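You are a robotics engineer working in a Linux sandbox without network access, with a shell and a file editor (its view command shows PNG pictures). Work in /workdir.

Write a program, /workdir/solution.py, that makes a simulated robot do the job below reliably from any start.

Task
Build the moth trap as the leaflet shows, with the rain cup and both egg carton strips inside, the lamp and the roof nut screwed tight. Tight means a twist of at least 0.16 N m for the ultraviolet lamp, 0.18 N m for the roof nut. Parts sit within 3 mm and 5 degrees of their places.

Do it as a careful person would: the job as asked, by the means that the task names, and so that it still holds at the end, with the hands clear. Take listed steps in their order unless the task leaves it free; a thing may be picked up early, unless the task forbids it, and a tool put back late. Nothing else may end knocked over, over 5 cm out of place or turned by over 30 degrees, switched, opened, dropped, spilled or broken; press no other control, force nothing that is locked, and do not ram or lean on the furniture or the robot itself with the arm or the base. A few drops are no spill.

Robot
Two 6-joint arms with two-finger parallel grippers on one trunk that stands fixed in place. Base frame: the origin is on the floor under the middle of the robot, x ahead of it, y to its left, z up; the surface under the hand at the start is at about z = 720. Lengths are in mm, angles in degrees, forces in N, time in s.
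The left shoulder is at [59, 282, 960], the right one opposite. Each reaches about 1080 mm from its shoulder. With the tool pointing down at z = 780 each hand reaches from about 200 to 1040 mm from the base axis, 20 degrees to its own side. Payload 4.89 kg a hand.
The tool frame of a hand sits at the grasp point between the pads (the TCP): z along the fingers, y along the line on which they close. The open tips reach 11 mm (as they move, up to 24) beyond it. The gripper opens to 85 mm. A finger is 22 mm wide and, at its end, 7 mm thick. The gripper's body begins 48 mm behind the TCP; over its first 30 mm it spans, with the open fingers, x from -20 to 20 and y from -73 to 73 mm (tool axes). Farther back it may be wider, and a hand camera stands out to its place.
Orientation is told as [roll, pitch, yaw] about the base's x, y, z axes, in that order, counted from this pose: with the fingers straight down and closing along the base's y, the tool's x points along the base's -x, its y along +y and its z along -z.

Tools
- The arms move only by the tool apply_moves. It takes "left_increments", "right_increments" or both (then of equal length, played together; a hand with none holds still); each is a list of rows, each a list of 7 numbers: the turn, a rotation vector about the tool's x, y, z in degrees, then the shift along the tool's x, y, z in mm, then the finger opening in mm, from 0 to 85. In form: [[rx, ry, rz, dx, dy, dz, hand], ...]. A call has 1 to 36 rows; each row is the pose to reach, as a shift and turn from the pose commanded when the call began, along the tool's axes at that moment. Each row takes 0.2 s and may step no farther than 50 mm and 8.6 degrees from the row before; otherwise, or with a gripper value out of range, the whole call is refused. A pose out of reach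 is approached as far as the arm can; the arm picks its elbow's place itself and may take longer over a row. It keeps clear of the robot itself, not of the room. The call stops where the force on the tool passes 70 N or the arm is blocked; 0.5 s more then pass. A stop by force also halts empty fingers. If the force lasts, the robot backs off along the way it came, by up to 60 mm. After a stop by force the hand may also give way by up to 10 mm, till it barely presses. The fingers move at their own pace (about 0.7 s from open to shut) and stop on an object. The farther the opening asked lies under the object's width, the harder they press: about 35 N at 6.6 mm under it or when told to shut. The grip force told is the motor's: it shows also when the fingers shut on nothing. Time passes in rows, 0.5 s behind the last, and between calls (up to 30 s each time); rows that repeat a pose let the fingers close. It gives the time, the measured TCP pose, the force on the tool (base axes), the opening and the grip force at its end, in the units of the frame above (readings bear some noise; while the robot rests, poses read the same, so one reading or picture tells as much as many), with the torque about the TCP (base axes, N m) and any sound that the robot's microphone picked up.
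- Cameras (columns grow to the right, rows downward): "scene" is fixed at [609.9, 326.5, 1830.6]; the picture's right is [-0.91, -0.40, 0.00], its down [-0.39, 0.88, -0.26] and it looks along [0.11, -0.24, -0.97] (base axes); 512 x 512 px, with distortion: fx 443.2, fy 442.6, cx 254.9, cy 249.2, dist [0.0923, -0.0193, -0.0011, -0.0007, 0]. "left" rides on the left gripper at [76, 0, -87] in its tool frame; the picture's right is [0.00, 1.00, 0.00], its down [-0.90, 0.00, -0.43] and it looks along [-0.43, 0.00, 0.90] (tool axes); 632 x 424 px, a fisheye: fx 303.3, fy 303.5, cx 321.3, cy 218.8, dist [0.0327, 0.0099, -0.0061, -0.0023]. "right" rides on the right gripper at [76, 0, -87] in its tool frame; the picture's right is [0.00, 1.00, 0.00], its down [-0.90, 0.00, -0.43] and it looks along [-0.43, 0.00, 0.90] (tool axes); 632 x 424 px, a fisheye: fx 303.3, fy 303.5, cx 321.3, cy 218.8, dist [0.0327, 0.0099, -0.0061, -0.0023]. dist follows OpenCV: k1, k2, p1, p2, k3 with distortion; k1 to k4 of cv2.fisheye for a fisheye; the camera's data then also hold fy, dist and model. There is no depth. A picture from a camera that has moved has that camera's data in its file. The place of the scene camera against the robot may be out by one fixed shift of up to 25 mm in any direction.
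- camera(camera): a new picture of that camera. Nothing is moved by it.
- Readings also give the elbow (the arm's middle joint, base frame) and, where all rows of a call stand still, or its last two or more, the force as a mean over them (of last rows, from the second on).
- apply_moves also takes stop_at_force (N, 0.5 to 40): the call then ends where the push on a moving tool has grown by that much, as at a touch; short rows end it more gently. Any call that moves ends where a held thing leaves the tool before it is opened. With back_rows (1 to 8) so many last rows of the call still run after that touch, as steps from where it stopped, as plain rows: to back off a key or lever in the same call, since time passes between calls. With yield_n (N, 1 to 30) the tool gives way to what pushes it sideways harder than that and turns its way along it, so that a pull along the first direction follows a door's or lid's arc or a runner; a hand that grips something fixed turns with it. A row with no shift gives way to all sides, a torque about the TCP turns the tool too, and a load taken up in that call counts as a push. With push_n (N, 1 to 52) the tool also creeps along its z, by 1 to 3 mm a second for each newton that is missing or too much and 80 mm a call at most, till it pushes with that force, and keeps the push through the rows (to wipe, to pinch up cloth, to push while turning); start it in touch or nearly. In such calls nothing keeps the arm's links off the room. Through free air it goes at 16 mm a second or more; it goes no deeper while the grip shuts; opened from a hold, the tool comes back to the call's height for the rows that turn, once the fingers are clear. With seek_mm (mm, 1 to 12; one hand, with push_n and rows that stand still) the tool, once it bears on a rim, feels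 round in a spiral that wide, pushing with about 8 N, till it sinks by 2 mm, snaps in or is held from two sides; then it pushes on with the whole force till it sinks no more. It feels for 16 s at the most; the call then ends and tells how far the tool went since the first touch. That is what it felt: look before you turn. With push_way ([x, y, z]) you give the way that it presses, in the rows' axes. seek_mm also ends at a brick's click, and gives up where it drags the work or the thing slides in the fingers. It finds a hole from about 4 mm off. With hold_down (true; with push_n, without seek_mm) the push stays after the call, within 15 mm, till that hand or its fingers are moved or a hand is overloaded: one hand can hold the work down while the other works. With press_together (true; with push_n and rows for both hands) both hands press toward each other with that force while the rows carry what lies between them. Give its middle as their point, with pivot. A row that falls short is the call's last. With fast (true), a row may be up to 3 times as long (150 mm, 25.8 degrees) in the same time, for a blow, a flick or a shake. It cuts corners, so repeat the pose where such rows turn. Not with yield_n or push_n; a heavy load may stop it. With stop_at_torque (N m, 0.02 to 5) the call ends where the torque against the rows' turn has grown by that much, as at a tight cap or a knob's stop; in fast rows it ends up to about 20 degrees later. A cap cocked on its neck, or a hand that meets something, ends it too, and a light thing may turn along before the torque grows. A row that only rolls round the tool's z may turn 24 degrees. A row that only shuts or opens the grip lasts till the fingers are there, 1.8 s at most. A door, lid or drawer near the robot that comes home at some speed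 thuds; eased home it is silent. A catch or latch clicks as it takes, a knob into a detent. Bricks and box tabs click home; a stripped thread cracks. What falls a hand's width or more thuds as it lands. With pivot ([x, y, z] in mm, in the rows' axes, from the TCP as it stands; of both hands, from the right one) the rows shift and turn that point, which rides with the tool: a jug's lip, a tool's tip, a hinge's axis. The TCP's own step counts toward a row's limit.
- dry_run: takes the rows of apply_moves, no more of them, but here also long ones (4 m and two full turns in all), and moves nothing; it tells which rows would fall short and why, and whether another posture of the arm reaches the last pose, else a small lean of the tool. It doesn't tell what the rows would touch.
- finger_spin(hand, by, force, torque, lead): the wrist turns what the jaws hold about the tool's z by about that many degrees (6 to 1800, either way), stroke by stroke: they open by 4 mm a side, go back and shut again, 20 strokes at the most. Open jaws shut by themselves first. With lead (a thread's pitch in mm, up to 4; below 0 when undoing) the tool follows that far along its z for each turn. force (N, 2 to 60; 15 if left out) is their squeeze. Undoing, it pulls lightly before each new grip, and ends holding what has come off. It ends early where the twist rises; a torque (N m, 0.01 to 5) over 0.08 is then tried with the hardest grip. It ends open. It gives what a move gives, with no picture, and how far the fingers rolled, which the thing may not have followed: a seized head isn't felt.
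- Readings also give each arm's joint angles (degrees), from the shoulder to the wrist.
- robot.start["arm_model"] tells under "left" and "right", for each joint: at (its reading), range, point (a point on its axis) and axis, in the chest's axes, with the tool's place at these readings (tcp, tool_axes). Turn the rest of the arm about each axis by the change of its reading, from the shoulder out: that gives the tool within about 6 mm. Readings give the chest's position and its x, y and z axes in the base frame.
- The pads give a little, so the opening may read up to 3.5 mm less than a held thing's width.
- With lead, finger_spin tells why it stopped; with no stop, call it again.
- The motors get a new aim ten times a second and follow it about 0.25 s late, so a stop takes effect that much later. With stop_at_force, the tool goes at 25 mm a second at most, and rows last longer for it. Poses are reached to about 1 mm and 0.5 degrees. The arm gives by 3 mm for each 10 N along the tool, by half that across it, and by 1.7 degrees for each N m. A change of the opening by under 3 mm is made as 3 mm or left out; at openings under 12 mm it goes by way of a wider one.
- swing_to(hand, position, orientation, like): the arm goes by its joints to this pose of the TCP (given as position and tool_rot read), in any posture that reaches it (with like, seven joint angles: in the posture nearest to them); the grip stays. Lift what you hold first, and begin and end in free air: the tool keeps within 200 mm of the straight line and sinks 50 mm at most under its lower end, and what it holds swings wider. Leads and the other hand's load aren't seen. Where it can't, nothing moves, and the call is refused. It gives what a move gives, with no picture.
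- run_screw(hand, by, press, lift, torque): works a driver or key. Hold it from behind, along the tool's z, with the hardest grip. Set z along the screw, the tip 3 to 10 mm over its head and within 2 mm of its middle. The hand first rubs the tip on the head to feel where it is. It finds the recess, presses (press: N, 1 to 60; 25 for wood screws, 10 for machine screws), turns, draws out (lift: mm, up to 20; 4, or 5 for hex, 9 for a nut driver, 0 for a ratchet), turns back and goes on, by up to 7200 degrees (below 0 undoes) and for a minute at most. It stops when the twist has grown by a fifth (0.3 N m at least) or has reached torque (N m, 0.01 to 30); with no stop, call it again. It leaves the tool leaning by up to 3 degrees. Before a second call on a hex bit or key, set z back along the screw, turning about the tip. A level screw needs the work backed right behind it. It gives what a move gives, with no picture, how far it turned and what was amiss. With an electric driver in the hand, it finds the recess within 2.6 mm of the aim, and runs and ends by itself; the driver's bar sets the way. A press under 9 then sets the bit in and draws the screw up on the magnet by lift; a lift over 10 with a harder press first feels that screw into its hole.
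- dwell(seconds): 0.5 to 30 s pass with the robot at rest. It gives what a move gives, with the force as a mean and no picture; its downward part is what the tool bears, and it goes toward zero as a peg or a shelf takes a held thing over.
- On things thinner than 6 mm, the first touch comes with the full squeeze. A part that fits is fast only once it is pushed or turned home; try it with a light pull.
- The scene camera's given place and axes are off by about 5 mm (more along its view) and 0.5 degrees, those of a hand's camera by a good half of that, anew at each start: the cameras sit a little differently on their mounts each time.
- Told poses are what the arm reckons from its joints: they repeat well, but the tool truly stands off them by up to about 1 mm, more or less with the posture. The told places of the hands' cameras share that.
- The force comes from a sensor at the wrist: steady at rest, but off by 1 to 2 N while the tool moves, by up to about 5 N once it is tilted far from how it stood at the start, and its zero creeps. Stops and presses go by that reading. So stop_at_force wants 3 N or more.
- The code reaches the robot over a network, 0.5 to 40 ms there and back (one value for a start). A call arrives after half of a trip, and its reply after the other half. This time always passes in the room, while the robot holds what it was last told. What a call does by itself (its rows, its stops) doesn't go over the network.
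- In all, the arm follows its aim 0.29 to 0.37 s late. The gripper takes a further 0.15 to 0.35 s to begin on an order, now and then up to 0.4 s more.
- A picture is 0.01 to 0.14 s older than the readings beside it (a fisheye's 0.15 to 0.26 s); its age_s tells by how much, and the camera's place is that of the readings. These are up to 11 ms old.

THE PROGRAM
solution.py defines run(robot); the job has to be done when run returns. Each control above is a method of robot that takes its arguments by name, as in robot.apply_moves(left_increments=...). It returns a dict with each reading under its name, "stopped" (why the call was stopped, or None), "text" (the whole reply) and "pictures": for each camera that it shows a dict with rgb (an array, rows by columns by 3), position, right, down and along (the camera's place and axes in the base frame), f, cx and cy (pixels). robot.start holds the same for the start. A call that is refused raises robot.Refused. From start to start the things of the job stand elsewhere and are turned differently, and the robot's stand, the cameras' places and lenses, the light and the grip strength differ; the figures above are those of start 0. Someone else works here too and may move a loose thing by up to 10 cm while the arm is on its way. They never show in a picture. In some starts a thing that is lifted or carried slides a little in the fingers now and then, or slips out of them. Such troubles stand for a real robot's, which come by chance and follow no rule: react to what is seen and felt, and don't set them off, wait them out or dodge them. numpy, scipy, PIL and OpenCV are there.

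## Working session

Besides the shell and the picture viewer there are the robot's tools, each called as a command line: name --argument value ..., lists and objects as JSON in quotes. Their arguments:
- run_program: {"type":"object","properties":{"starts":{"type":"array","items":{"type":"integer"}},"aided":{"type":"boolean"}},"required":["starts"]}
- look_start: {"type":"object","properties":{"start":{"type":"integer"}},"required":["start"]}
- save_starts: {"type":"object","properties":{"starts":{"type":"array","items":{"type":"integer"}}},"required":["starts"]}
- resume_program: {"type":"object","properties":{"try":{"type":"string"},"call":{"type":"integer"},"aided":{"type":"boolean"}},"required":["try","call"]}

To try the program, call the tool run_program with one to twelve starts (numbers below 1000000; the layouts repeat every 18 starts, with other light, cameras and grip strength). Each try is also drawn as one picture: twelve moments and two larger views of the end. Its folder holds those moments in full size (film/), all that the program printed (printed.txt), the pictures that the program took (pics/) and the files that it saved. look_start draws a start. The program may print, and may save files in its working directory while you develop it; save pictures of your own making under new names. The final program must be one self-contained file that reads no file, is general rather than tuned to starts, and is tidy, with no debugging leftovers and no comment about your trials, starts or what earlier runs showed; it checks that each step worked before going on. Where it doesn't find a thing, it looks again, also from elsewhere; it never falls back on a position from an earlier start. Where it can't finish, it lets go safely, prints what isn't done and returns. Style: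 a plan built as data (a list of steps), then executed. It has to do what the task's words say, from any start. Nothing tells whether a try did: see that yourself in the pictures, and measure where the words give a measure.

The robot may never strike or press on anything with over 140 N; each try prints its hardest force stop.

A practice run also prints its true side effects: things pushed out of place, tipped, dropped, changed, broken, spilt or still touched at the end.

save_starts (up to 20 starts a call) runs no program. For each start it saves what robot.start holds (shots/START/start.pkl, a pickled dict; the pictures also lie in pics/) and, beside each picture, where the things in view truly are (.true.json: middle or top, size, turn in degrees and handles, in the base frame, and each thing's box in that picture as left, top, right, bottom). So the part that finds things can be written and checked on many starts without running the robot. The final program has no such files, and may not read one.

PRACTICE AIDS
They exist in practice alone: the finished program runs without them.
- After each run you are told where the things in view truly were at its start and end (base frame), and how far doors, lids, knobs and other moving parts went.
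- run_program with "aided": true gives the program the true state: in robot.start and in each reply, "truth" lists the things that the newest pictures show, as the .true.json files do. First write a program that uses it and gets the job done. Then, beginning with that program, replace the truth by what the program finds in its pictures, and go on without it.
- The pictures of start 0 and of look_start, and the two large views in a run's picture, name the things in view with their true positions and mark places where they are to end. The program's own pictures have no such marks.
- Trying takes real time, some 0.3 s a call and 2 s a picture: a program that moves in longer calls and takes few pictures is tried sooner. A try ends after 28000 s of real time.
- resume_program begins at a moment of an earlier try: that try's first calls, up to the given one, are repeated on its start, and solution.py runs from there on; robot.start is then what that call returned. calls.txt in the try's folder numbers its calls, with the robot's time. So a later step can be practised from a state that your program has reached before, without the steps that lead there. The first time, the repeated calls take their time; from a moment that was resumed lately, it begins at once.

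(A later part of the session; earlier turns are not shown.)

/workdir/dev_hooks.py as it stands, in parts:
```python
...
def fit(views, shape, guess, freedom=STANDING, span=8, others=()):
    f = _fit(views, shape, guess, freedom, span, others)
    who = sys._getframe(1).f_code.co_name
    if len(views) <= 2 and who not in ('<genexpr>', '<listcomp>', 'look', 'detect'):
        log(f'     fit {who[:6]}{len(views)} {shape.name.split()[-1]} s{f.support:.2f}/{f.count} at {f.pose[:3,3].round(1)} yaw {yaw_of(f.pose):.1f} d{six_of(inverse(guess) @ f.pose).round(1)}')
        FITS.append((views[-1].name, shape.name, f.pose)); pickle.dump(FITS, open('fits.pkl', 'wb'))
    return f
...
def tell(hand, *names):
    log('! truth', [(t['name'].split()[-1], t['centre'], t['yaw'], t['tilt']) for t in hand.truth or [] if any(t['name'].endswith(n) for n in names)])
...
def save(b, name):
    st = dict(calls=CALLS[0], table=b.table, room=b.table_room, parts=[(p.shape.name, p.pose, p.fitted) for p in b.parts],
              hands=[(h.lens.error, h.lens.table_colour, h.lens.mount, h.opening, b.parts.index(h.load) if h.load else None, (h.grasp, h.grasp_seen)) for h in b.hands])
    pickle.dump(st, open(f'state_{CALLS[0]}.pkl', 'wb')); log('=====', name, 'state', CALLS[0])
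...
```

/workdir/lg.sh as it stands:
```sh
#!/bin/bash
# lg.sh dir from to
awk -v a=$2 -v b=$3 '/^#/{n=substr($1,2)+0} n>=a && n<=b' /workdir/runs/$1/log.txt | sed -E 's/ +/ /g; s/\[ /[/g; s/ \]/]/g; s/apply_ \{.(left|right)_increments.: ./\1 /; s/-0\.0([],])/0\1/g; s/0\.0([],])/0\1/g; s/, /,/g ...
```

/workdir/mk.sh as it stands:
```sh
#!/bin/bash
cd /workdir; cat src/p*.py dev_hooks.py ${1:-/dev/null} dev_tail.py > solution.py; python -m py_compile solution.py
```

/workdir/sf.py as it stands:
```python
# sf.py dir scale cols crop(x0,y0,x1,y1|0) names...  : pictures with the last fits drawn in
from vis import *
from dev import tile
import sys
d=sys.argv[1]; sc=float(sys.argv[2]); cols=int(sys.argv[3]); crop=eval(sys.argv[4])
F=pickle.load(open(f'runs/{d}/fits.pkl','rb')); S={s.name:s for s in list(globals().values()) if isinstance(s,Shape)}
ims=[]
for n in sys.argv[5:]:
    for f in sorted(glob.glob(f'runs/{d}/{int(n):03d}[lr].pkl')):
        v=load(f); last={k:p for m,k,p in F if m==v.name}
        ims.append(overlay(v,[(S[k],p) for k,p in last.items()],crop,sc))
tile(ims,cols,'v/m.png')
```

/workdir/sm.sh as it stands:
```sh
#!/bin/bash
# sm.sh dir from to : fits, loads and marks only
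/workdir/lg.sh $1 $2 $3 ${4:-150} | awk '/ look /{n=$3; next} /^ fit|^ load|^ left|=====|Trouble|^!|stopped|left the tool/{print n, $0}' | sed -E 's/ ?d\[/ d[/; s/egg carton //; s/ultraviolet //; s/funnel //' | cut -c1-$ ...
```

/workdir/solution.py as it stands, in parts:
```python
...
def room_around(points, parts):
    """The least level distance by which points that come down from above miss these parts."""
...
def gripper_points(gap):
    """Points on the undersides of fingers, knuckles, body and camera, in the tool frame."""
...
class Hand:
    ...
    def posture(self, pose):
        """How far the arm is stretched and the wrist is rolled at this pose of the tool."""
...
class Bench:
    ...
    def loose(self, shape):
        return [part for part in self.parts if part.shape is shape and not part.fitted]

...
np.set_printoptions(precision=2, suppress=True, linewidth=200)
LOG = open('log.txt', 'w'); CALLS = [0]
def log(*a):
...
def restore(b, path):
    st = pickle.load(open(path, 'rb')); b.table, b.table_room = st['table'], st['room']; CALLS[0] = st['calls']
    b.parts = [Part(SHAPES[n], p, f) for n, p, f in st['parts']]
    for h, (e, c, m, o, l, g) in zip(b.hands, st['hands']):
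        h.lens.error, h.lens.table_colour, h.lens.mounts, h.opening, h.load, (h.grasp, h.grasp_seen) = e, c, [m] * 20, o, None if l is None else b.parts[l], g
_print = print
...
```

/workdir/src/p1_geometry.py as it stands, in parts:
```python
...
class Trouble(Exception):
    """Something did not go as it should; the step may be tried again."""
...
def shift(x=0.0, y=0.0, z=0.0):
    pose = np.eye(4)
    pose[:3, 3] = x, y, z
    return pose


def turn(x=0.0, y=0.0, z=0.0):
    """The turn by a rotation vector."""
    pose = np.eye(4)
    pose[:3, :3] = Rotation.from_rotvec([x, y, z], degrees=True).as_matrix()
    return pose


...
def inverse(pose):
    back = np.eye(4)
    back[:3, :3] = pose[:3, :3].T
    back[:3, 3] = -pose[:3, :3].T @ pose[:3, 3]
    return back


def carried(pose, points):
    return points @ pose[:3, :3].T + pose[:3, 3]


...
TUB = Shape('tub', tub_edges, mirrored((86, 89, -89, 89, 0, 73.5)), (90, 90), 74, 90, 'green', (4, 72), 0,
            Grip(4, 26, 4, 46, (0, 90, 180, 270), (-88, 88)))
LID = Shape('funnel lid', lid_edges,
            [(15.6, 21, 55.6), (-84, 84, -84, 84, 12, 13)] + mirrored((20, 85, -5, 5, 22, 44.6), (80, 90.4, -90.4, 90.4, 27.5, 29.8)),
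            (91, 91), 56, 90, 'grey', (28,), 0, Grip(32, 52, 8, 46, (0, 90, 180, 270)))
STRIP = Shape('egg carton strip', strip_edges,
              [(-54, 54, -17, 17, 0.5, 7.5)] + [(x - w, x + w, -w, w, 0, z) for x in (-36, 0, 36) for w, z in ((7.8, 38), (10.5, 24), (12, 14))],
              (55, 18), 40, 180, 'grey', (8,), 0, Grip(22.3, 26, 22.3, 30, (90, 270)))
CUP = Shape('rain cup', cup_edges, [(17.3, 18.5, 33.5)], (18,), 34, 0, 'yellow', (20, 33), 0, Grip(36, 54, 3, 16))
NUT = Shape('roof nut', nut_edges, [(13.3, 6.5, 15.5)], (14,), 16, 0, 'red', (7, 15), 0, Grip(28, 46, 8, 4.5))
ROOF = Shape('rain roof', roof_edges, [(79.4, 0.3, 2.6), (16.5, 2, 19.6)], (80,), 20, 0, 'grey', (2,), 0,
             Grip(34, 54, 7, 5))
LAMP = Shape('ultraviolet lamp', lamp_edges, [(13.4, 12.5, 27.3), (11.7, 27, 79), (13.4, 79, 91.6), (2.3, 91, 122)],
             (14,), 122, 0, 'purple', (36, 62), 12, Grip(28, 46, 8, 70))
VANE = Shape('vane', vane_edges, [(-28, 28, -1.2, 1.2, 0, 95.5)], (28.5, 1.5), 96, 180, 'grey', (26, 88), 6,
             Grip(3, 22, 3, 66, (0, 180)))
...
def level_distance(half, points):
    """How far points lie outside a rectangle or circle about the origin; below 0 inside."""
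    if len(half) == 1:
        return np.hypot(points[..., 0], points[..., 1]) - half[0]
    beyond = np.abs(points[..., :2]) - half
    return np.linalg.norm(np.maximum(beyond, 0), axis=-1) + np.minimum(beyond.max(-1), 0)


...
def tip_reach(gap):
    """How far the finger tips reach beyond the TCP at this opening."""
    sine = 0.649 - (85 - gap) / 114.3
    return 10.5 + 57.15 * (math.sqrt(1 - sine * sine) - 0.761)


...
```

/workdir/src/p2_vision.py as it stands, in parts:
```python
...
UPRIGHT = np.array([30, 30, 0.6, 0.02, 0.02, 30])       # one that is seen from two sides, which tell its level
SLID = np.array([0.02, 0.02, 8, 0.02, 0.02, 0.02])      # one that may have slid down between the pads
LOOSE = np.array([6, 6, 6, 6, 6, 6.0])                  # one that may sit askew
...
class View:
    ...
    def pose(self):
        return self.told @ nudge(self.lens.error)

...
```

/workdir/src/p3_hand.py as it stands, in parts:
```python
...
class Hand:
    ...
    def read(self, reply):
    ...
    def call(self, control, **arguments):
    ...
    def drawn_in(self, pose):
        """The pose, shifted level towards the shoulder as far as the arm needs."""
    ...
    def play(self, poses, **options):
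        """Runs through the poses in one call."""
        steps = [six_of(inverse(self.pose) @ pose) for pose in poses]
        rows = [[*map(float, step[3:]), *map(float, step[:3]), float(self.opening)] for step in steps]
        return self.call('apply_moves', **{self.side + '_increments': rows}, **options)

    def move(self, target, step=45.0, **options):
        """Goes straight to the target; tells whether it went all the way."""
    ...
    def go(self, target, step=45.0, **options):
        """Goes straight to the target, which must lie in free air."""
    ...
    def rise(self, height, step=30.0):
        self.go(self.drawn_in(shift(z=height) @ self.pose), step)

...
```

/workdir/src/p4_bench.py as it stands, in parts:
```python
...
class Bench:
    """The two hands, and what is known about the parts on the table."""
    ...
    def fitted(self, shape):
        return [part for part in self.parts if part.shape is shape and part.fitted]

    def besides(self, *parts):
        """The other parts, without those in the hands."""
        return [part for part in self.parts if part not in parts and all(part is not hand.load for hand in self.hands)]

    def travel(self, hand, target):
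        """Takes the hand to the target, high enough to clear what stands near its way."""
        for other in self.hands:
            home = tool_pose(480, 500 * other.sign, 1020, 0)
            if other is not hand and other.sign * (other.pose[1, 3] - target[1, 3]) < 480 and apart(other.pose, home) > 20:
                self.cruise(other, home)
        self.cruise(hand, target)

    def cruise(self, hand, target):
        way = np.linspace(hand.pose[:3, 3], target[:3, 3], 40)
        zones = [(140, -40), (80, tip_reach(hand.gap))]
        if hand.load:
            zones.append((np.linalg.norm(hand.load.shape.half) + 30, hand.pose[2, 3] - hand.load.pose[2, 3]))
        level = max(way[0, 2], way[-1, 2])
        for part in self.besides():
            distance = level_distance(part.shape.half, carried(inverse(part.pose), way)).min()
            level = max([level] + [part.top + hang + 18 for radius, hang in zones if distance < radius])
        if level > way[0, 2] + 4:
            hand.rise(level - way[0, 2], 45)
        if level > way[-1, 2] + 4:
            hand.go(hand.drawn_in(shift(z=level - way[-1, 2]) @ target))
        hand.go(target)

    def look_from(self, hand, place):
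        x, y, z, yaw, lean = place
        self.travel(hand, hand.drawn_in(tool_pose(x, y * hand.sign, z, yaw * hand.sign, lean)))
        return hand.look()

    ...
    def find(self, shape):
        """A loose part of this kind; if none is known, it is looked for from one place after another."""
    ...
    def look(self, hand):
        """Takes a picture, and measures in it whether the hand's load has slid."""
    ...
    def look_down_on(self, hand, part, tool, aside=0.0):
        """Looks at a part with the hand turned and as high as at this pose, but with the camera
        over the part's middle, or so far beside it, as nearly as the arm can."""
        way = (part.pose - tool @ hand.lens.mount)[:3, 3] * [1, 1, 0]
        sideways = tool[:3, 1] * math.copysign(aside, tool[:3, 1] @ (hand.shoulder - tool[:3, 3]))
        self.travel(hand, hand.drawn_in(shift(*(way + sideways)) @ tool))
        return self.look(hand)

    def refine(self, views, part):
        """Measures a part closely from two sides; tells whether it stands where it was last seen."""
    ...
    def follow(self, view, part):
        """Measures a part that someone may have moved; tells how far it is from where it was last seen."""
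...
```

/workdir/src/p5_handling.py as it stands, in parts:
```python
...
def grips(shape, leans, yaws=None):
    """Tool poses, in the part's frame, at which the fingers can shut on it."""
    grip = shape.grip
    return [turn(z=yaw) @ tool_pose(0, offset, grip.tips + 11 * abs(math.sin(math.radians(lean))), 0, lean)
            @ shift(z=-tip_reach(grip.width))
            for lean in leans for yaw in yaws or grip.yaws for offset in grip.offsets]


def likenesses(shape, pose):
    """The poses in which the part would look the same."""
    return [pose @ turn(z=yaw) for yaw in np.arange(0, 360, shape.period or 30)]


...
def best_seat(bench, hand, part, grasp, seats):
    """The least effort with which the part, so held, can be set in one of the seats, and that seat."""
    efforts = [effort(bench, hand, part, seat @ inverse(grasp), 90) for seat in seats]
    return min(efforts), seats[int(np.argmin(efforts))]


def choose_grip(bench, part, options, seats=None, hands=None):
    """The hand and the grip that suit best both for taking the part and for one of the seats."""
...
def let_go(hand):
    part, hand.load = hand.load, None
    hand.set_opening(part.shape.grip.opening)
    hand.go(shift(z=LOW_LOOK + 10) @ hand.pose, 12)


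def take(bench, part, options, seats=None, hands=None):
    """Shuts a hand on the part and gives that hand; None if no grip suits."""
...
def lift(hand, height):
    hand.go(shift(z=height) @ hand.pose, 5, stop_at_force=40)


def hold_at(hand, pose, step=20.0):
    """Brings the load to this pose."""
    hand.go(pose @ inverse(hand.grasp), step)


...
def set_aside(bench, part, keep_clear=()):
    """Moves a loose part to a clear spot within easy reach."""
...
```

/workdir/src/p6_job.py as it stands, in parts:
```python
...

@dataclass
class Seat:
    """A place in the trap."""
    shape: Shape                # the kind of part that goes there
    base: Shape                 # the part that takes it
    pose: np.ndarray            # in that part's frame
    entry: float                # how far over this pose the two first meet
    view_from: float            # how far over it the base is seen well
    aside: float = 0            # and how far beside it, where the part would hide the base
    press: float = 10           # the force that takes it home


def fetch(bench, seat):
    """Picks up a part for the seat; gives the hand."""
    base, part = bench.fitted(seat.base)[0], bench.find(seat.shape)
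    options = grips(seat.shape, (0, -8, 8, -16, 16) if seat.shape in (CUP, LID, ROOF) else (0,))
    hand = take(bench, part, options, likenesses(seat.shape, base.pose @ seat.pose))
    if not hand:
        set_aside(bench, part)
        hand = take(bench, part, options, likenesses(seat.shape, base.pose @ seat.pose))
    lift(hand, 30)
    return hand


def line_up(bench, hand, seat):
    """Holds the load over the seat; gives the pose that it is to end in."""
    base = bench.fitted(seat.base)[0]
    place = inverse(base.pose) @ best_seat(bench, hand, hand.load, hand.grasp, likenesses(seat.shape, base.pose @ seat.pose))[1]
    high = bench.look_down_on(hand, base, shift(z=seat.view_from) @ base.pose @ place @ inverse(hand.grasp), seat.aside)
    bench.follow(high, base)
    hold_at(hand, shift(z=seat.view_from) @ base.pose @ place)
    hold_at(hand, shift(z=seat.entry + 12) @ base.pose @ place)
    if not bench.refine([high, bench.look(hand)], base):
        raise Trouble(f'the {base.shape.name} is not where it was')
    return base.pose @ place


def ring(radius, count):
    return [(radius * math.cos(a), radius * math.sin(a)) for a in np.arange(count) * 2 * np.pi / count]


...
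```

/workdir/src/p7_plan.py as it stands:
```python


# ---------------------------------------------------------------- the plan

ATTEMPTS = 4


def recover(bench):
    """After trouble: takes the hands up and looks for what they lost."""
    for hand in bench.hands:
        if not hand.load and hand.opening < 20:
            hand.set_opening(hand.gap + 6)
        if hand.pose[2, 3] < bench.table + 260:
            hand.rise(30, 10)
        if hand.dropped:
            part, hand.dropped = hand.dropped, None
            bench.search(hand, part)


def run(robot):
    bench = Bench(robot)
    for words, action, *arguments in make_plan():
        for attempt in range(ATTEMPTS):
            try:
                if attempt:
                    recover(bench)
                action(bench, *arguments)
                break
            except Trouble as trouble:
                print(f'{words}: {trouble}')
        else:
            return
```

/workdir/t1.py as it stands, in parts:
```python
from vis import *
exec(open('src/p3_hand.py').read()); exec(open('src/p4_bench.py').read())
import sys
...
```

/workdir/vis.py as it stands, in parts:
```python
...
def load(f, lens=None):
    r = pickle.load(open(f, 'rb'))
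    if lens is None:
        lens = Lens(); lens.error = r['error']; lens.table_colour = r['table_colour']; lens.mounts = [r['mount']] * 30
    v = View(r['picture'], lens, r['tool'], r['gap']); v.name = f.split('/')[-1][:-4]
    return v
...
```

View /workdir/v/m.png

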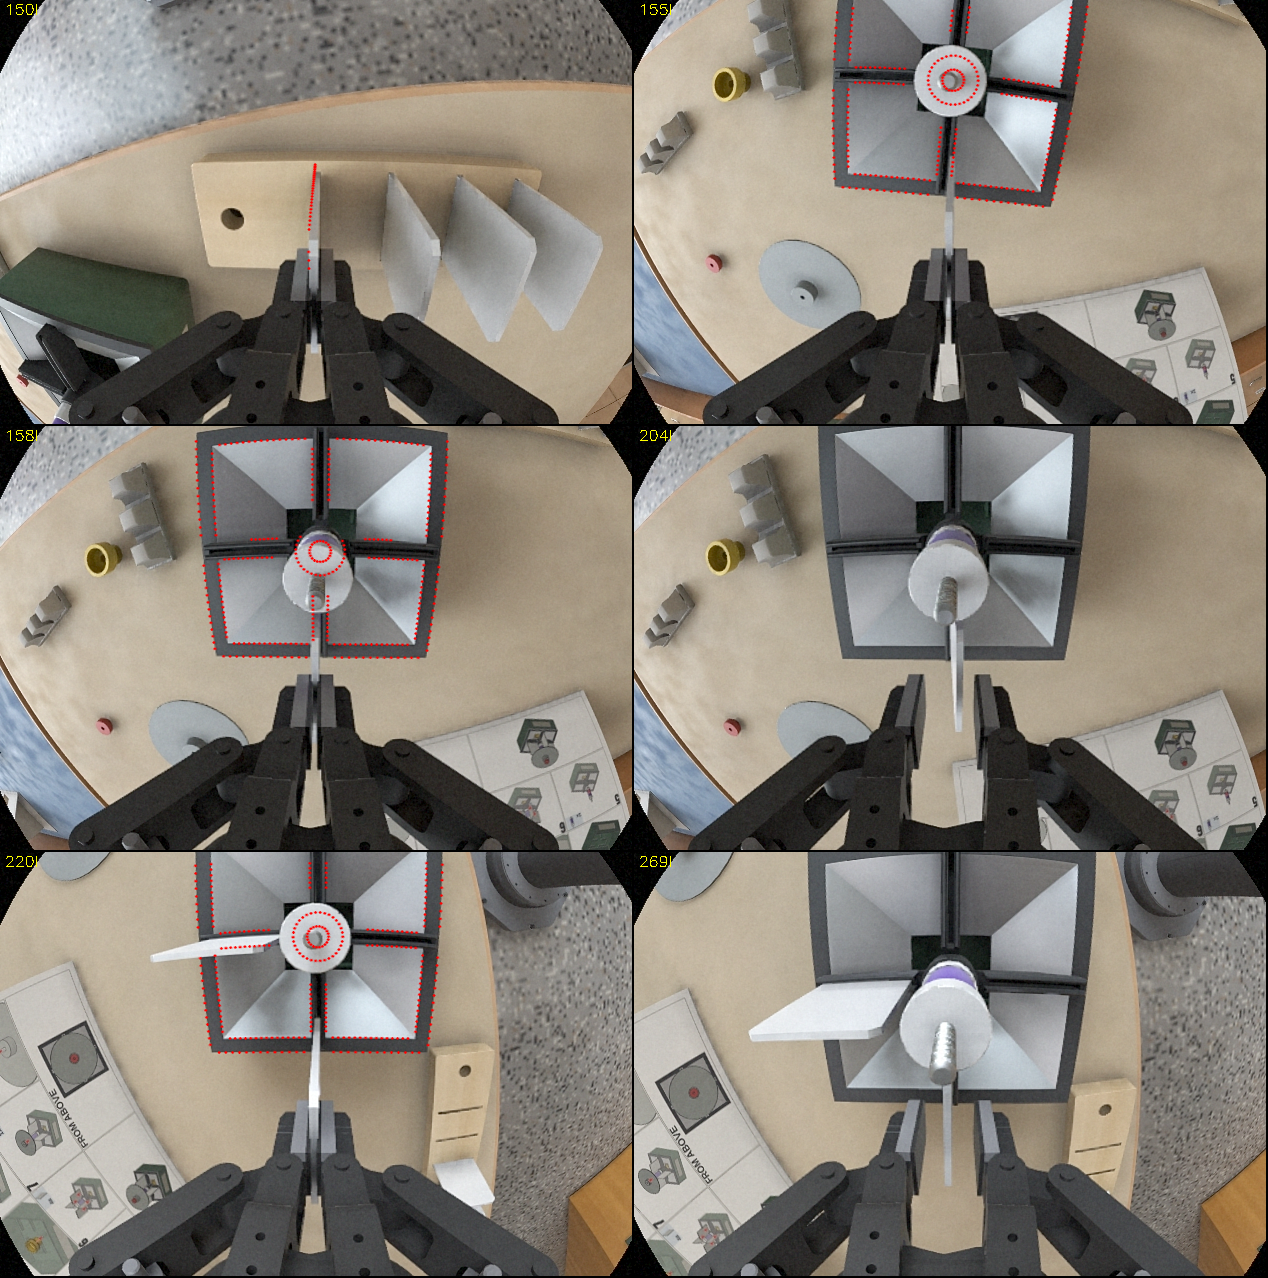

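```bash
cd /workdir && python - <<'E'
s=open('src/p4_bench.py').read()
old=s[s.index("    def cruise(self, hand, target):"):s.index("    def look_from(")]
new='''    def clear_level(self, hand, way):
        """How high the tool must be at these places for it and its load to clear what stands there."""
        zones = [(140, -40), (80, tip_reach(hand.gap))]
        if hand.load:
            zones.append((np.linalg.norm(hand.load.shape.half) + 14, hand.pose[2, 3] - hand.load.pose[2, 3]))
        level = self.table
        for part in self.besides():
            distance = level_distance(part.shape.half, carried(inverse(part.pose), way)).min()
            level = max([level] + [part.top + hang + 18 for radius, hang in zones if distance < radius])
        return level

    def cruise(self, hand, target):
        way = np.linspace(hand.pose[:3, 3], target[:3, 3], 40)
        level = max(way[0, 2], way[-1, 2], self.clear_level(hand, way))
        if level > way[0, 2] + 4:
            hand.rise(level - way[0, 2], 45)
        if level > way[-1, 2] + 4:
            hand.go(hand.drawn_in(shift(z=level - way[-1, 2]) @ target))
        hand.go(target)

'''
s=s.replace(old,new)
s=s.replace("""        self.travel(hand, hand.drawn_in(shift(*(way + sideways)) @ tool))
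        return self.look(hand)
""","""        tool = hand.drawn_in(shift(*(way + sideways)) @ tool)
        self.travel(hand, hand.drawn_in(shift(z=max(0, self.clear_level(hand, tool[None, :3, 3]) - tool[2, 3])) @ tool))
        return self.look(hand)
""")
s=s.replace("""        if hand.load:
            seen = view.tool @ hand.grasp_seen
            fits = [fit([view], hand.load.shape, shift(z=-drop) @ seen, SLID, 3.5, self.besides()) for drop in range(0, 16, 2)]
            found = max(fits, key=lambda f: f.score)
            drop = seen[2, 3] - found.pose[2, 3]
            if drop > 1.5 and found.good and (found.score > 1.1 * fits[0].score or seen[2, 3] - fits[0].pose[2, 3] > 1.5):
                slide = inverse(view.tool) @ shift(z=-drop) @ view.tool
                hand.grasp, hand.grasp_seen = slide @ hand.grasp, slide @ hand.grasp_seen
            hand.load.pose = hand.pose @ hand.grasp
""","""        if hand.load and hand.load.shape is not VANE:       # a vane is seen edge on
            seen = view.tool @ hand.grasp_seen
            fits = [fit([view], hand.load.shape, shift(z=-drop) @ seen, SLID, 3.5, self.besides()) for drop in range(0, 16, 2)]
            found = max(fits, key=lambda f: f.score)
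            drop = seen[2, 3] - found.pose[2, 3]
            if drop > 1.5 and found.good and (found.score > 1.1 * fits[0].score or seen[2, 3] - fits[0].pose[2, 3] > 1.5):
                slide = inverse(view.tool) @ shift(z=-drop) @ view.tool
                hand.grasp, hand.grasp_seen = slide @ hand.grasp, slide @ hand.grasp_seen
        if hand.load:
            hand.load.pose = hand.pose @ hand.grasp
""")
open('src/p4_bench.py','w').write(s)

s=open('src/p6_job.py').read()
s=s[:s.index("@dataclass\nclass Seat")]+'''@dataclass
class Seat:
    """A place in the trap."""
    shape: Shape                # the kind of part that goes there
    base: Shape                 # the part that takes it
    pose: np.ndarray            # in that part's frame
    entry: float                # how far over this pose the part would rest on the rim
    touch: float = 5            # the force that takes it past the rim
    press: float = 0            # and home, if it is a push fit
    view_from: float = 45       # how far over this pose the base is seen well
    blind: bool = False         # the part hides the base from the hand that holds it
    pitch: float = 0            # of its thread
    twist: float = 0            # in N m, to which it is tightened


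def homes(bench, seat):
    return likenesses(seat.shape, bench.fitted(seat.base)[0].pose @ seat.pose)


def measure_base(bench, hand, seat, tool):
    """Measures the base from two sides, with the hand turned as at this pose at the seat."""
    base = bench.fitted(seat.base)[0]
    tool = inverse(base.pose) @ tool
    high = bench.look_down_on(hand, base, shift(z=seat.view_from + 50 * seat.blind) @ base.pose @ tool)
    bench.follow(high, base)
    bench.travel(hand, shift(z=seat.view_from) @ base.pose @ tool)
    if not seat.blind:
        hand.go(shift(z=seat.entry + 12) @ base.pose @ tool, 20)
    if not bench.refine([high, bench.look(hand)], base):
        raise Trouble(f'the {base.shape.name} is not where it was')


def fetch(bench, seat):
    """Picks up a part for the seat; gives the hand."""
    part = bench.find(seat.shape)
    options = grips(seat.shape, (0, -8, 8, -16, 16) if seat.shape in (CUP, LID, ROOF) else (0,))
    if not choose_grip(bench, part, options, homes(bench, seat)):
        set_aside(bench, part)
    choice = choose_grip(bench, part, options, homes(bench, seat))
    if not choice:
        raise Trouble(f'the {part.shape.name} cannot be gripped')
    hand, grip = choice
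    if seat.blind:
        hand.opening = 85
        measure_base(bench, hand, seat, best_seat(bench, hand, part, inverse(grip), homes(bench, seat))[1] @ grip)
    if not take(bench, part, options, homes(bench, seat), [hand]):
        raise Trouble(f'the {part.shape.name} has moved out of reach')
    lift(hand, 30)
    return hand


def line_up(bench, hand, seat):
    """Holds the load over the seat; gives the pose that it is to end in."""
    base = bench.fitted(seat.base)[0]
    place = inverse(base.pose) @ best_seat(bench, hand, hand.load, hand.grasp, homes(bench, seat))[1]
    if seat.blind:
        bench.travel(hand, shift(z=seat.entry + 16) @ base.pose @ place @ inverse(hand.grasp))
        bench.look(hand)
    else:
        measure_base(bench, hand, seat, base.pose @ place @ inverse(hand.grasp))
    hold_at(hand, shift(z=seat.entry + 8) @ base.pose @ place)
    return base.pose @ place


def ring(radius, count):
    return [(radius * math.cos(a), radius * math.sin(a)) for a in np.arange(count) * 2 * np.pi / count]


def lower(hand, home, force):
    """Lowers the load until it meets this force; gives how far it then is over its home."""
    hand.move(shift(z=-3 - 0.3 * force) @ home @ inverse(hand.grasp), 1.0, stop_at_force=force)
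    return hand.load.pose[2, 3] - home[2, 3]


def feel_in(hand, seat, home):
    """Lowers the load past the rim of its seat, trying round about where it meets the rim; gives the aim that worked."""
    for offset in [(0, 0)] + ring(1.0, 6) + ring(2.0, 12):
        aim = home @ shift(*offset)
        hold_at(hand, shift(z=seat.entry + 3) @ aim)
        left = lower(hand, aim, seat.touch)
        if left < seat.entry - 2:
            return aim
        hand.rise(seat.entry + 3 - left if left < seat.entry else 3, 2)
    raise Trouble(f'the {seat.shape.name} does not go into its seat')


def screw_home(hand, seat):
    """Starts the thread under a light push, then spins the part until the wrist feels the twist."""
    part, start = hand.load, hand.pose
    for _ in range(5):
        hand.play([hand.pose @ turn(z=angle) for angle in (8, 16, 24, 24)], push_n=6)
    hand.load = None
    turned = 120
    for _ in range(4):
        reply = hand.call('finger_spin', hand=hand.side, by=900, force=20, torque=seat.twist, lead=seat.pitch)
        if 'rose' in reply['text']:
            break
    hand.load = part


def install(bench, seat):
    hand = next((hand for hand in bench.hands if hand.load), None) or fetch(bench, seat)
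    part = hand.load
    home = feel_in(hand, seat, line_up(bench, hand, seat))
    if seat.press:
        lower(hand, home, seat.press)
    if seat.pitch:
        screw_home(hand, seat)
    let_go(hand)
    part.pose, part.fitted = home, True
    hand.opening = 85
    views = [hand.look(), bench.look_down_on(hand, part, shift(z=60) @ hand.pose)]
    others = bench.besides(part)
    fit(views, part.shape, home, UPRIGHT, 3.5, others)
    fit(views, part.shape, home, LOOSE, 3.5, others)
    tell(hand, part.shape.name, 'tub')
'''
open('src/p6_job.py','w').write(s)
s=open('src/p7_plan.py').read()
s=s.replace('''ATTEMPTS = 4
''','''ATTEMPTS = 4


def make_plan():
    """The steps of the job in the leaflet's order: what is done, the function that does it, and its arguments."""
    return [
        ('find the parts', Bench.survey),
        ('stand the tub within reach', draw_tub_near),
        ('set the rain cup on its peg', install, Seat(CUP, TUB, shift(z=4), 16, touch=8, view_from=90)),
        *[(f'lay the {which} egg carton strip in its fence', install, Seat(STRIP, TUB, shift(0, y, 4), 5, view_from=90))
          for which, y in (('first', 50), ('second', -50))],
        ('press the funnel lid on', install, Seat(LID, TUB, shift(z=48), 15, touch=25, press=35, blind=True)),
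        ('screw the lamp in', install, Seat(LAMP, LID, shift(z=44), 12, pitch=3, twist=0.24)),
        *[(f'stand the {which} vane in its slot', install, Seat(VANE, LID, turn(z=angle) @ shift(50.5, 0, 30), 15))
          for which, angle in (('first', 0), ('second', 90), ('third', 180), ('fourth', 270))],
        ('put the roof on', install, Seat(ROOF, LAMP, shift(z=92), 30, blind=True)),
        ('screw the roof nut on', install, Seat(NUT, ROOF, shift(z=20), 10, view_from=35, pitch=1.5, twist=0.26)),
    ]
''')
open('src/p7_plan.py','w').write(s)
s=open('dev_hooks.py').read()
s+='''
_install = install
def install(b, seat):
    _install(b, seat); save(b, seat.shape.name)
'''
open('dev_hooks.py','w').write(s)
E
./mk.sh
```

```text
(no output)
```

run_program --starts '[8,3]' --aided true

```text
start 8: the program ran to its end; ended at 701 s after 413 calls; force stops 0; side effects: none; picture: runs/022_start8/film.png
truly, at the start (base frame, mm): moth trap tub middle [759.0, 114.0, 757.0], turned -11.0 degrees; egg carton strip middle [661.0, -71.0, 740.0], turned -2.0 degrees; egg carton strip middle [706.0, -293.0, 740.0], turned 104.0 degrees; rain cup middle [680.0, -133.0, 737.0], turned 72.0 degrees; funnel lid middle [859.0, 449.0, 748.0], turned 179.0 degrees; vane middle [658.0, 446.0, 774.0], turned -99.0 degrees; vane middle [651.0, 405.0, 774.0], turned -99.0 degrees; vane middle [644.0, 363.0, 774.0], turned -99.0 degrees; vane middle [637.0, 322.0, 774.0], turned -99.0 degrees; rain roof middle [960.0, -156.0, 730.0], turned -3.0 degrees; ultraviolet lamp middle [629.0, 271.0, 793.0], turned -99.0 degrees; roof nut middle [892.0, -301.0, 728.0], turned -93.0 degrees; vane rack middle [643.0, 357.0, 732.0], turned -99.0 degrees
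truly, at the end (base frame, mm): moth trap tub middle [745.0, 95.0, 757.0], turned -11.0 degrees; egg carton strip middle [756.0, 145.0, 744.0], turned -11.0 degrees; rain cup middle [745.0, 96.0, 741.0], turned 85.0 degrees; funnel lid middle [746.0, 95.0, 796.0], turned 169.0 degrees; vane middle [735.0, 44.0, 846.0], turned 169.0 degrees; vane middle [695.0, 106.0, 846.0], turned -101.0 degrees; vane middle [758.0, 145.0, 846.0], turned -11.0 degrees; vane middle [796.0, 85.0, 846.0], turned -102.0 degrees; rain roof middle [745.0, 94.0, 914.0], turned 9.0 degrees; ultraviolet lamp middle [746.0, 95.0, 873.0], turned -107.0 degrees; roof nut middle [891.0, -296.0, 728.0], turned -94.0 degrees; vane rack middle [643.0, 357.0, 732.0], turned -99.0 degrees
screw the roof nut on: the roof nut cannot be gripped
screw the roof nut on: the roof nut cannot be gripped
screw the roof nut on: the roof nut cannot be gripped
screw the roof nut on: the roof nut cannot be gripped

start 3: the program ran to its end; ended at 435 s after 237 calls; force stops 0; side effects: none; picture: runs/022_start3/film.png
truly, at the start (base frame, mm): moth trap tub middle [893.0, -29.0, 757.0], turned 21.0 degrees; egg carton strip middle [738.0, -120.0, 740.0], turned -85.0 degrees; egg carton strip middle [744.0, -420.0, 740.0], turned 132.0 degrees; rain cup middle [880.0, -449.0, 737.0], turned 152.0 degrees; funnel lid middle [896.0, 374.0, 748.0], turned -67.0 degrees; vane middle [694.0, 369.0, 774.0], turned -87.0 degrees; vane middle [696.0, 327.0, 774.0], turned -87.0 degrees; vane middle [698.0, 285.0, 774.0], turned -87.0 degrees; vane middle [701.0, 243.0, 774.0], turned -87.0 degrees; rain roof middle [925.0, -283.0, 730.0], turned -179.0 degrees; ultraviolet lamp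 middle [704.0, 191.0, 793.0], turned -87.0 degrees; roof nut middle [804.0, -219.0, 728.0], turned -125.0 degrees; vane rack middle [699.0, 279.0, 732.0], turned -87.0 degrees
truly, at the end (base frame, mm): moth trap tub middle [792.0, 34.0, 757.0], turned 62.0 degrees; rain cup middle [792.0, 34.0, 741.0], turned -176.0 degrees; funnel lid middle [793.0, 34.0, 796.0], turned -118.0 degrees; vane middle [694.0, 369.0, 774.0], turned -87.0 degrees; vane middle [696.0, 327.0, 774.0], turned -87.0 degrees; vane middle [698.0, 285.0, 774.0], turned -87.0 degrees; vane middle [805.0, 191.0, 721.0], turned 10.0 degrees; rain roof middle [925.0, -283.0, 730.0], turned -179.0 degrees; ultraviolet lamp middle [793.0, 34.0, 873.0], turned -108.0 degrees; roof nut middle [804.0, -219.0, 728.0], turned -125.0 degrees; vane rack middle [699.0, 279.0, 732.0], turned -87.0 degrees
lay the second egg carton strip in its fence: the tub is not where it was
stand the first vane in its slot: the vane cannot be gripped
stand the first vane in its slot: the vane cannot be gripped
stand the first vane in its slot: the vane is not where it was
stand the first vane in its slot: the vane is not where it was
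```

```bash
cd /workdir && ./sm.sh 022_start8 46 900 200 | grep -v '#' | grep -v -E 'refine1|shut_o|follow1' | sed -E 's/ at \[[^]]*\]//; s/ T \[.*\]//' | cut -c1-170
```

```text
053l  fit refine2 cup s0.96/144 yaw 1.0 d[0.1 -0. 0.5 0. 0. 0.4]
064l  fit refine2 tub s0.88/161 yaw 169.3 d[0.8 -0.1 0.2 -0. 0. -0.1]
064l  left 8 [0.3 0. 0.1 0.1 -0.1 0.1] F [-0.2 -0.5 0.] True
073l  fit instal2 cup s0.85/128 yaw 19.8 d[-0.2 0.2 0.5 -0. 0. 0.5]
073l  fit instal2 cup s0.86/129 yaw 19.3 d[-0.6 0.1 0.7 -0.4 0.8 0.]
073l ! truth [('tub',[745.0,95.0,757.0],-11.0,0),('cup',[745.0,96.0,741.0],85.0,0)]
073l ===== rain cup state 73
081r  fit refine2 strip s0.76/211 yaw 104.0 d[0.3 -0. 1.1 -0. -0. 0.1]
092r  fit refine2 tub s0.80/145 yaw 169.3 d[-0. -0.2 -0.2 0. -0. 0.]
092r  left 5 [-0.3 -0.2 1. 0.1 -0. 0.] F [0.3 0.6 1.1] True
101r  fit instal2 strip s0.85/200 yaw 169.3 d[-0.2 -0.6 1.4 -0. -0. 0.]
101r  fit instal2 strip s0.91/219 yaw 169.3 d[-0.2 -1.1 1.8 -1.4 -0.2 0.]
101r ! truth [('tub',[745.0,95.0,757.0],-11.0,0),('strip',[661.0,-71.0,740],-2.0,0),('strip',[736.0,47.0,744.0],169.0,0)]
101r ===== strip state 101
106r  fit refine2 strip s0.68/187 yaw -1.9 d[-0.1 0.3 0.8 0. 0. -0.1]
117r  fit refine2 tub s0.99/141 yaw 169.3 d[0.2 0. -0.1 -0. -0. -0.1]
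117r  left 5 [0.2 0.3 0.8 0.1 0.1 0.] F [0. 0.1 1.4] True
126r  fit instal2 strip s0.82/263 yaw -11.0 d[0.4 0.6 1.1 0. -0. -0.3]
126r  fit instal2 strip s0.82/267 yaw -11.1 d[0.5 0.7 1.5 0.7 -0.3 -0.4]
126r ! truth [('tub',[745.0,95.0,757.0],-11.0,0),('strip',[755.0,145.0,744.0],-11.0,0),('strip',[736.0,47.0,744.0],169.0,0)]
126r ===== strip state 126
134l  fit refine2 tub s0.99/288 yaw 169.4 d[0.6 -0.3 0.4 -0. 0. -0.]
140l  fit refine2 lid s0.92/533 yaw -1.4 d[-0.2 -0.2 0.6 0. -0. 0.]
149l  left 25 [0.9 -0.9 -0.3 -0.1 -0.2 0.] F [-5.7 2.3 20.9] False
149l  left 35 [1.3 -1.1 -1.8 -0.3 -0.7 0.] F [-7.1 -0.8 43.] False
160l  fit instal2 lid s0.88/513 yaw -10.7 d[0.7 -0.6 0.4 0. -0. -0.1]
160l  fit instal2 lid s0.88/514 yaw -10.7 d[0.7 -0.6 0.4 0. -0.1 -0.1]
160l ! truth [('tub',[746.0,95.0,757.0],-11.0,0),('lid',[746.0,95.0,796.0],169.0,0)]
160l ===== lid state 160
165l  fit refine2 lamp s0.89/160 yaw 0.3 d[0.1 -0.3 1.1 -0. 0. -0.1]
176l  fit refine2 lid s0.87/470 yaw -10.7 d[-0.2 -0.2 0.5 -0. -0. -0.]
176l  left 5 [-0.4 -0.2 9.2 -0.2 0. 0.] F [-0.4 0. 0.1] True
192l  fit instal2 lamp s0.83/134 yaw -11.3 d[-0.2 -0. -0.2 -0. 0. -0.6]
192l  fit instal2 lamp s0.89/159 yaw -10.7 d[-1. -0.4 -0.1 -0.3 0.5 -0.]
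192l ! truth [('tub',[745.0,96.0,757.0],-11.0,0),('lamp',[746.0,95.0,873.0],-107.0,0)]
192l ===== lamp state 192
198l  fit refine2 vane s0.97/112 yaw -9.5 d[0. -0.3 0.7 -0. 0. 0.1]
212l  fit refine2 lid s0.98/505 yaw -11.3 d[0.1 -0. 0.1 0. -0. 0.]
212l  left 5 [1. -0. -0.4 -0. -0.2 -0.3] F [-0.3 -0.1 0.5] True
221l  fit instal2 vane s0.89/87 yaw -12.1 d[1.5 -0. -0.1 -0. -0. -0.8]
221l  fit instal2 vane s0.96/93 yaw -11.9 d[-1.2 -0.4 -0.8 -0.3 1.5 -0.6]
221l ! truth [('tub',[745.0,96.0,757.0],-11.0,0),('vane',[658.0,446.0,774.0],-99.0,0),('vane',[651.0,405.0,774.0],-99.0,0),('vane',[644.0,363.0,774.0],-99.0,0),('vane',[7
221l ===== vane state 221
227l  fit refine2 vane s0.99/115 yaw -9.6 d[-0. -0.3 0.7 -0. 0. -0.]
240l  fit refine2 lid s0.97/482 yaw -11.3 d[0. 0.1 -0.1 -0. 0. 0.]
240l  left 5 [0.5 0.5 -0.1 0.1 0.1 -0.1] F [0.1 1.2 1.] True
249l  fit instal2 vane s0.39/38 yaw 77.5 d[2.8 -1.5 -0. 0. -0. -1.2]
249l  fit instal2 vane s0.58/61 yaw 75.9 d[9.7 0.4 3.3 2.3 -5.6 -2.9]
249l ! truth [('tub',[745.0,95.0,757.0],-11.0,0),('vane',[658.0,446.0,774.0],-99.0,0),('vane',[651.0,405.0,774.0],-99.0,0),('vane',[758.0,145.0,846.0],-11.0,3),('vane',[7
249l ===== vane state 249
255l  fit refine2 vane s0.95/110 yaw -9.7 d[-0. -0.3 0.6 -0. 0. -0.2]
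268l  fit refine2 lid s0.94/368 yaw -11.2 d[0. -0.3 0.2 0. 0. 0.1]
268l  left 5 [-0.7 -0.5 -0.4 -0.1 0. -0.1] F [-0.2 0.1 -0.6] True
277l  fit instal2 vane s0.74/90 yaw -10.5 d[-12.9 1.4 0.1 0. -0. 0.8]
277l  fit instal2 vane s0.71/90 yaw -10.8 d[-8.2 1.9 1. 0.3 -1. 0.5]
277l ! truth [('tub',[745.0,95.0,757.0],-11.0,0),('vane',[658.0,446.0,774.0],-99.0,0),('vane',[695.0,106.0,846.0],-101.0,1),('vane',[758.0,145.0,846.0],-11.0,3),('vane',[
277l ===== vane state 277
283l  fit refine2 vane s0.91/105 yaw -9.6 d[-0. -0.3 0.7 -0. 0. -0.]
297l  fit refine2 lid s0.94/454 yaw -11.4 d[-0. 0. 0. 0. 0. 0.]
297l  left 5 [1. 0.2 13.4 -0. -0.1 -0.] F [-1. -0.7 -1.4] True
297l  left 5 [0.6 0. 2.9 -0. -0.1 -0.] F [0.5 0.3 0.8] True
309l  fit instal2 vane s1.00/100 yaw -101.5 d[1.7 -0.3 -0. -0. -0. -0.1]
309l  fit instal2 vane s1.00/99 yaw -101.4 d[1.3 -0.4 0. -0.1 0.1 -0.1]
309l ! truth [('tub',[745.0,95.0,757.0],-11.0,0),('vane',[735.0,44.0,846.0],169.0,0),('vane',[695.0,106.0,846.0],-101.0,1),('vane',[758.0,145.0,846.0],-11.0,3),('vane',[7
309l ===== vane state 309
317r  fit refine2 lamp s0.75/173 yaw -12.2 d[-0.4 0. -0.2 -0. 0. -0.5]
323r  fit refine2 roof s0.94/326 yaw 5.2 d[0.2 0.1 -0.7 0. -0. 0.2]
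331r  left 5 [0.2 0.2 -1.5 0.1 -0.3 0.3] F [-0.6 2.4 7.9] False
342r  fit instal2 roof s0.82/259 yaw 19.2 d[-0.2 0.1 -1.3 0. -0. 1.3]
342r  fit instal2 roof s0.85/268 yaw 17.9 d[-0.2 0. -1.4 0.3 -0.1 0.1]
342r ! truth [('tub',[745.0,95.0,757.0],-11.0,0),('roof',[745.0,94.0,914.0],9.0,0)]
342r ===== rain roof state 342
348r  fit refine2 nut s0.97/101 yaw 0.6 d[0.1 0.1 -0.2 0. 0. 0.3]
359r ! screw the roof nut on: the roof nut cannot be gripped
366r  fit refine2 nut s0.95/99 yaw 1.6 d[0.1 0.1 0.2 0. -0. 0.4]
377r ! screw the roof nut on: the roof nut cannot be gripped
384r  fit refine2 nut s0.96/100 yaw 2.3 d[0.1 0.1 -0.1 0. 0. 0.3]
395r ! screw the roof nut on: the roof nut cannot be gripped
402r  fit refine2 nut s0.95/99 yaw 3.4 d[0.1 -0.2 -0.1 0. 0. 0.4]
413r ! screw the roof nut on: the roof nut cannot be gripped
```

```bash
cd /workdir && ./sm.sh 022_start3 46 900 200 | grep -v '#' | grep -v -E 'shut_o' | sed -E 's/ at \[[^]]*\]//; s/ T \[.*\]//' | cut -c1-170 | grep -n -B4 -A1 -E '^[0-9lr]+ ! [^t]' | head -70
```

```text
23-101l  fit follow1 strip s0.80/100 yaw 95.0 d[-1.2 0.9 -0. -0. -0. 0.1]
24-104l  fit refine1 strip s0.80/110 yaw 95.1 d[0.1 -0.8 0. -0. 0. 0.1]
25-104l  fit refine2 strip s0.78/203 yaw 95.1 d[0.1 -0.4 0.8 -0. -0. 0.1]
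26-112l  fit follow1 tub s0.55/47 yaw 66.1 d[-0.7 0.7 -0.1 0. 0. -0.]
27:112l ! lay the second strip in its fence: the tub is not where it was
28-116l  fit follow1 tub s0.65/56 yaw 66.2 d[-0.5 1.5 -0.2 0. 0. 0.]
--
59-195l  fit follow1 vane s0.82/46 yaw 3.2 d[-0. -0.7 0. 0. 0. -0.]
60-198l  fit refine1 vane s0.99/69 yaw 3.3 d[0.8 0.2 -0. 0. -0. 0.1]
61-198l  fit refine2 vane s0.87/113 yaw 3.3 d[-0. 0.2 0.4 0. -0. 0.]
62-211l  fit follow1 vane s1.00/78 yaw 3.5 d[-1.9 0.3 0. -0. -0. 0.1]
63:211l ! stand the first vane in its slot: the vane cannot be gripped
64-215l  fit follow1 vane s1.00/64 yaw 3.5 d[1.3 0. 0. 0. 0. 0.1]
65-218l  fit refine1 vane s1.00/78 yaw 3.3 d[-0.5 -0.2 -0. 0. -0. -0.2]
66-218l  fit refine2 vane s1.00/142 yaw 3.4 d[0. -0.2 -0.3 0. 0. -0.1]
67-229l  fit follow1 vane s0.21/16 yaw 3.4 d[-5. 1.1 -0. -0. 0. 0.]
68:229l ! stand the first vane in its slot: the vane cannot be gripped
69-233l  fit follow1 vane s0.31/20 yaw -85.9 d[4.6 7. -0. 0. 0. 0.1]
70:233l ! stand the first vane in its slot: the vane is not where it was
71-237l  fit follow1 vane s0.31/20 yaw -86.1 d[5.2 7. -0. -0. 0. 0.]
72:237l ! stand the first vane in its slot: the vane is not where it was
```

```bash
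cd /workdir; python sf.py 022_start3 1.1 2 0 112 116 && cat > z9.py <<'E'
import pickle,sys,json
src=open('solution.py').read().replace("open('log.txt', 'w')","open('/dev/null','w')")
exec(src)
class R: start=pickle.load(open('shots/8/start.pkl','rb'))
b=Bench(R()); restore(b,'runs/022_start8/state_342.pkl')
nut=b.loose(NUT)[0]; g=grips(NUT,(0,))[0]; t=b.fitted(ROOF)[0].pose@shift(z=20)@g
for h in b.hands: _print(h.side,[round(h.posture(shift(z=z)@t)[0]) for z in (0,35,90)], room_around(carried(t,gripper_points(46)),b.besides(nut)))
import glob
f=sorted(glob.glob('runs/022_start3/state_*.pkl'),key=lambda f:int(f.split('_')[-1][:-4]))[-1]; restore(b,f)
for a in (0,90,180,270):
    t=b.fitted(LID)[0].pose@turn(z=a)@shift(50.5,0,30)@grips(VANE,(0,))[0]; _print(a,[round(b.hands[0].posture(shift(z=z)@t)[0]) for z in (0,35,90,150)])
E
python z9.py
```

```text
left [687, 700, 723] 20.699999997838173
right [782, 793, 813] 20.699999997838173
0 [786, 794, 810, 831]
90 [734, 743, 760, 782]
180 [686, 696, 714, 738]
270 [741, 750, 767, 789]
```

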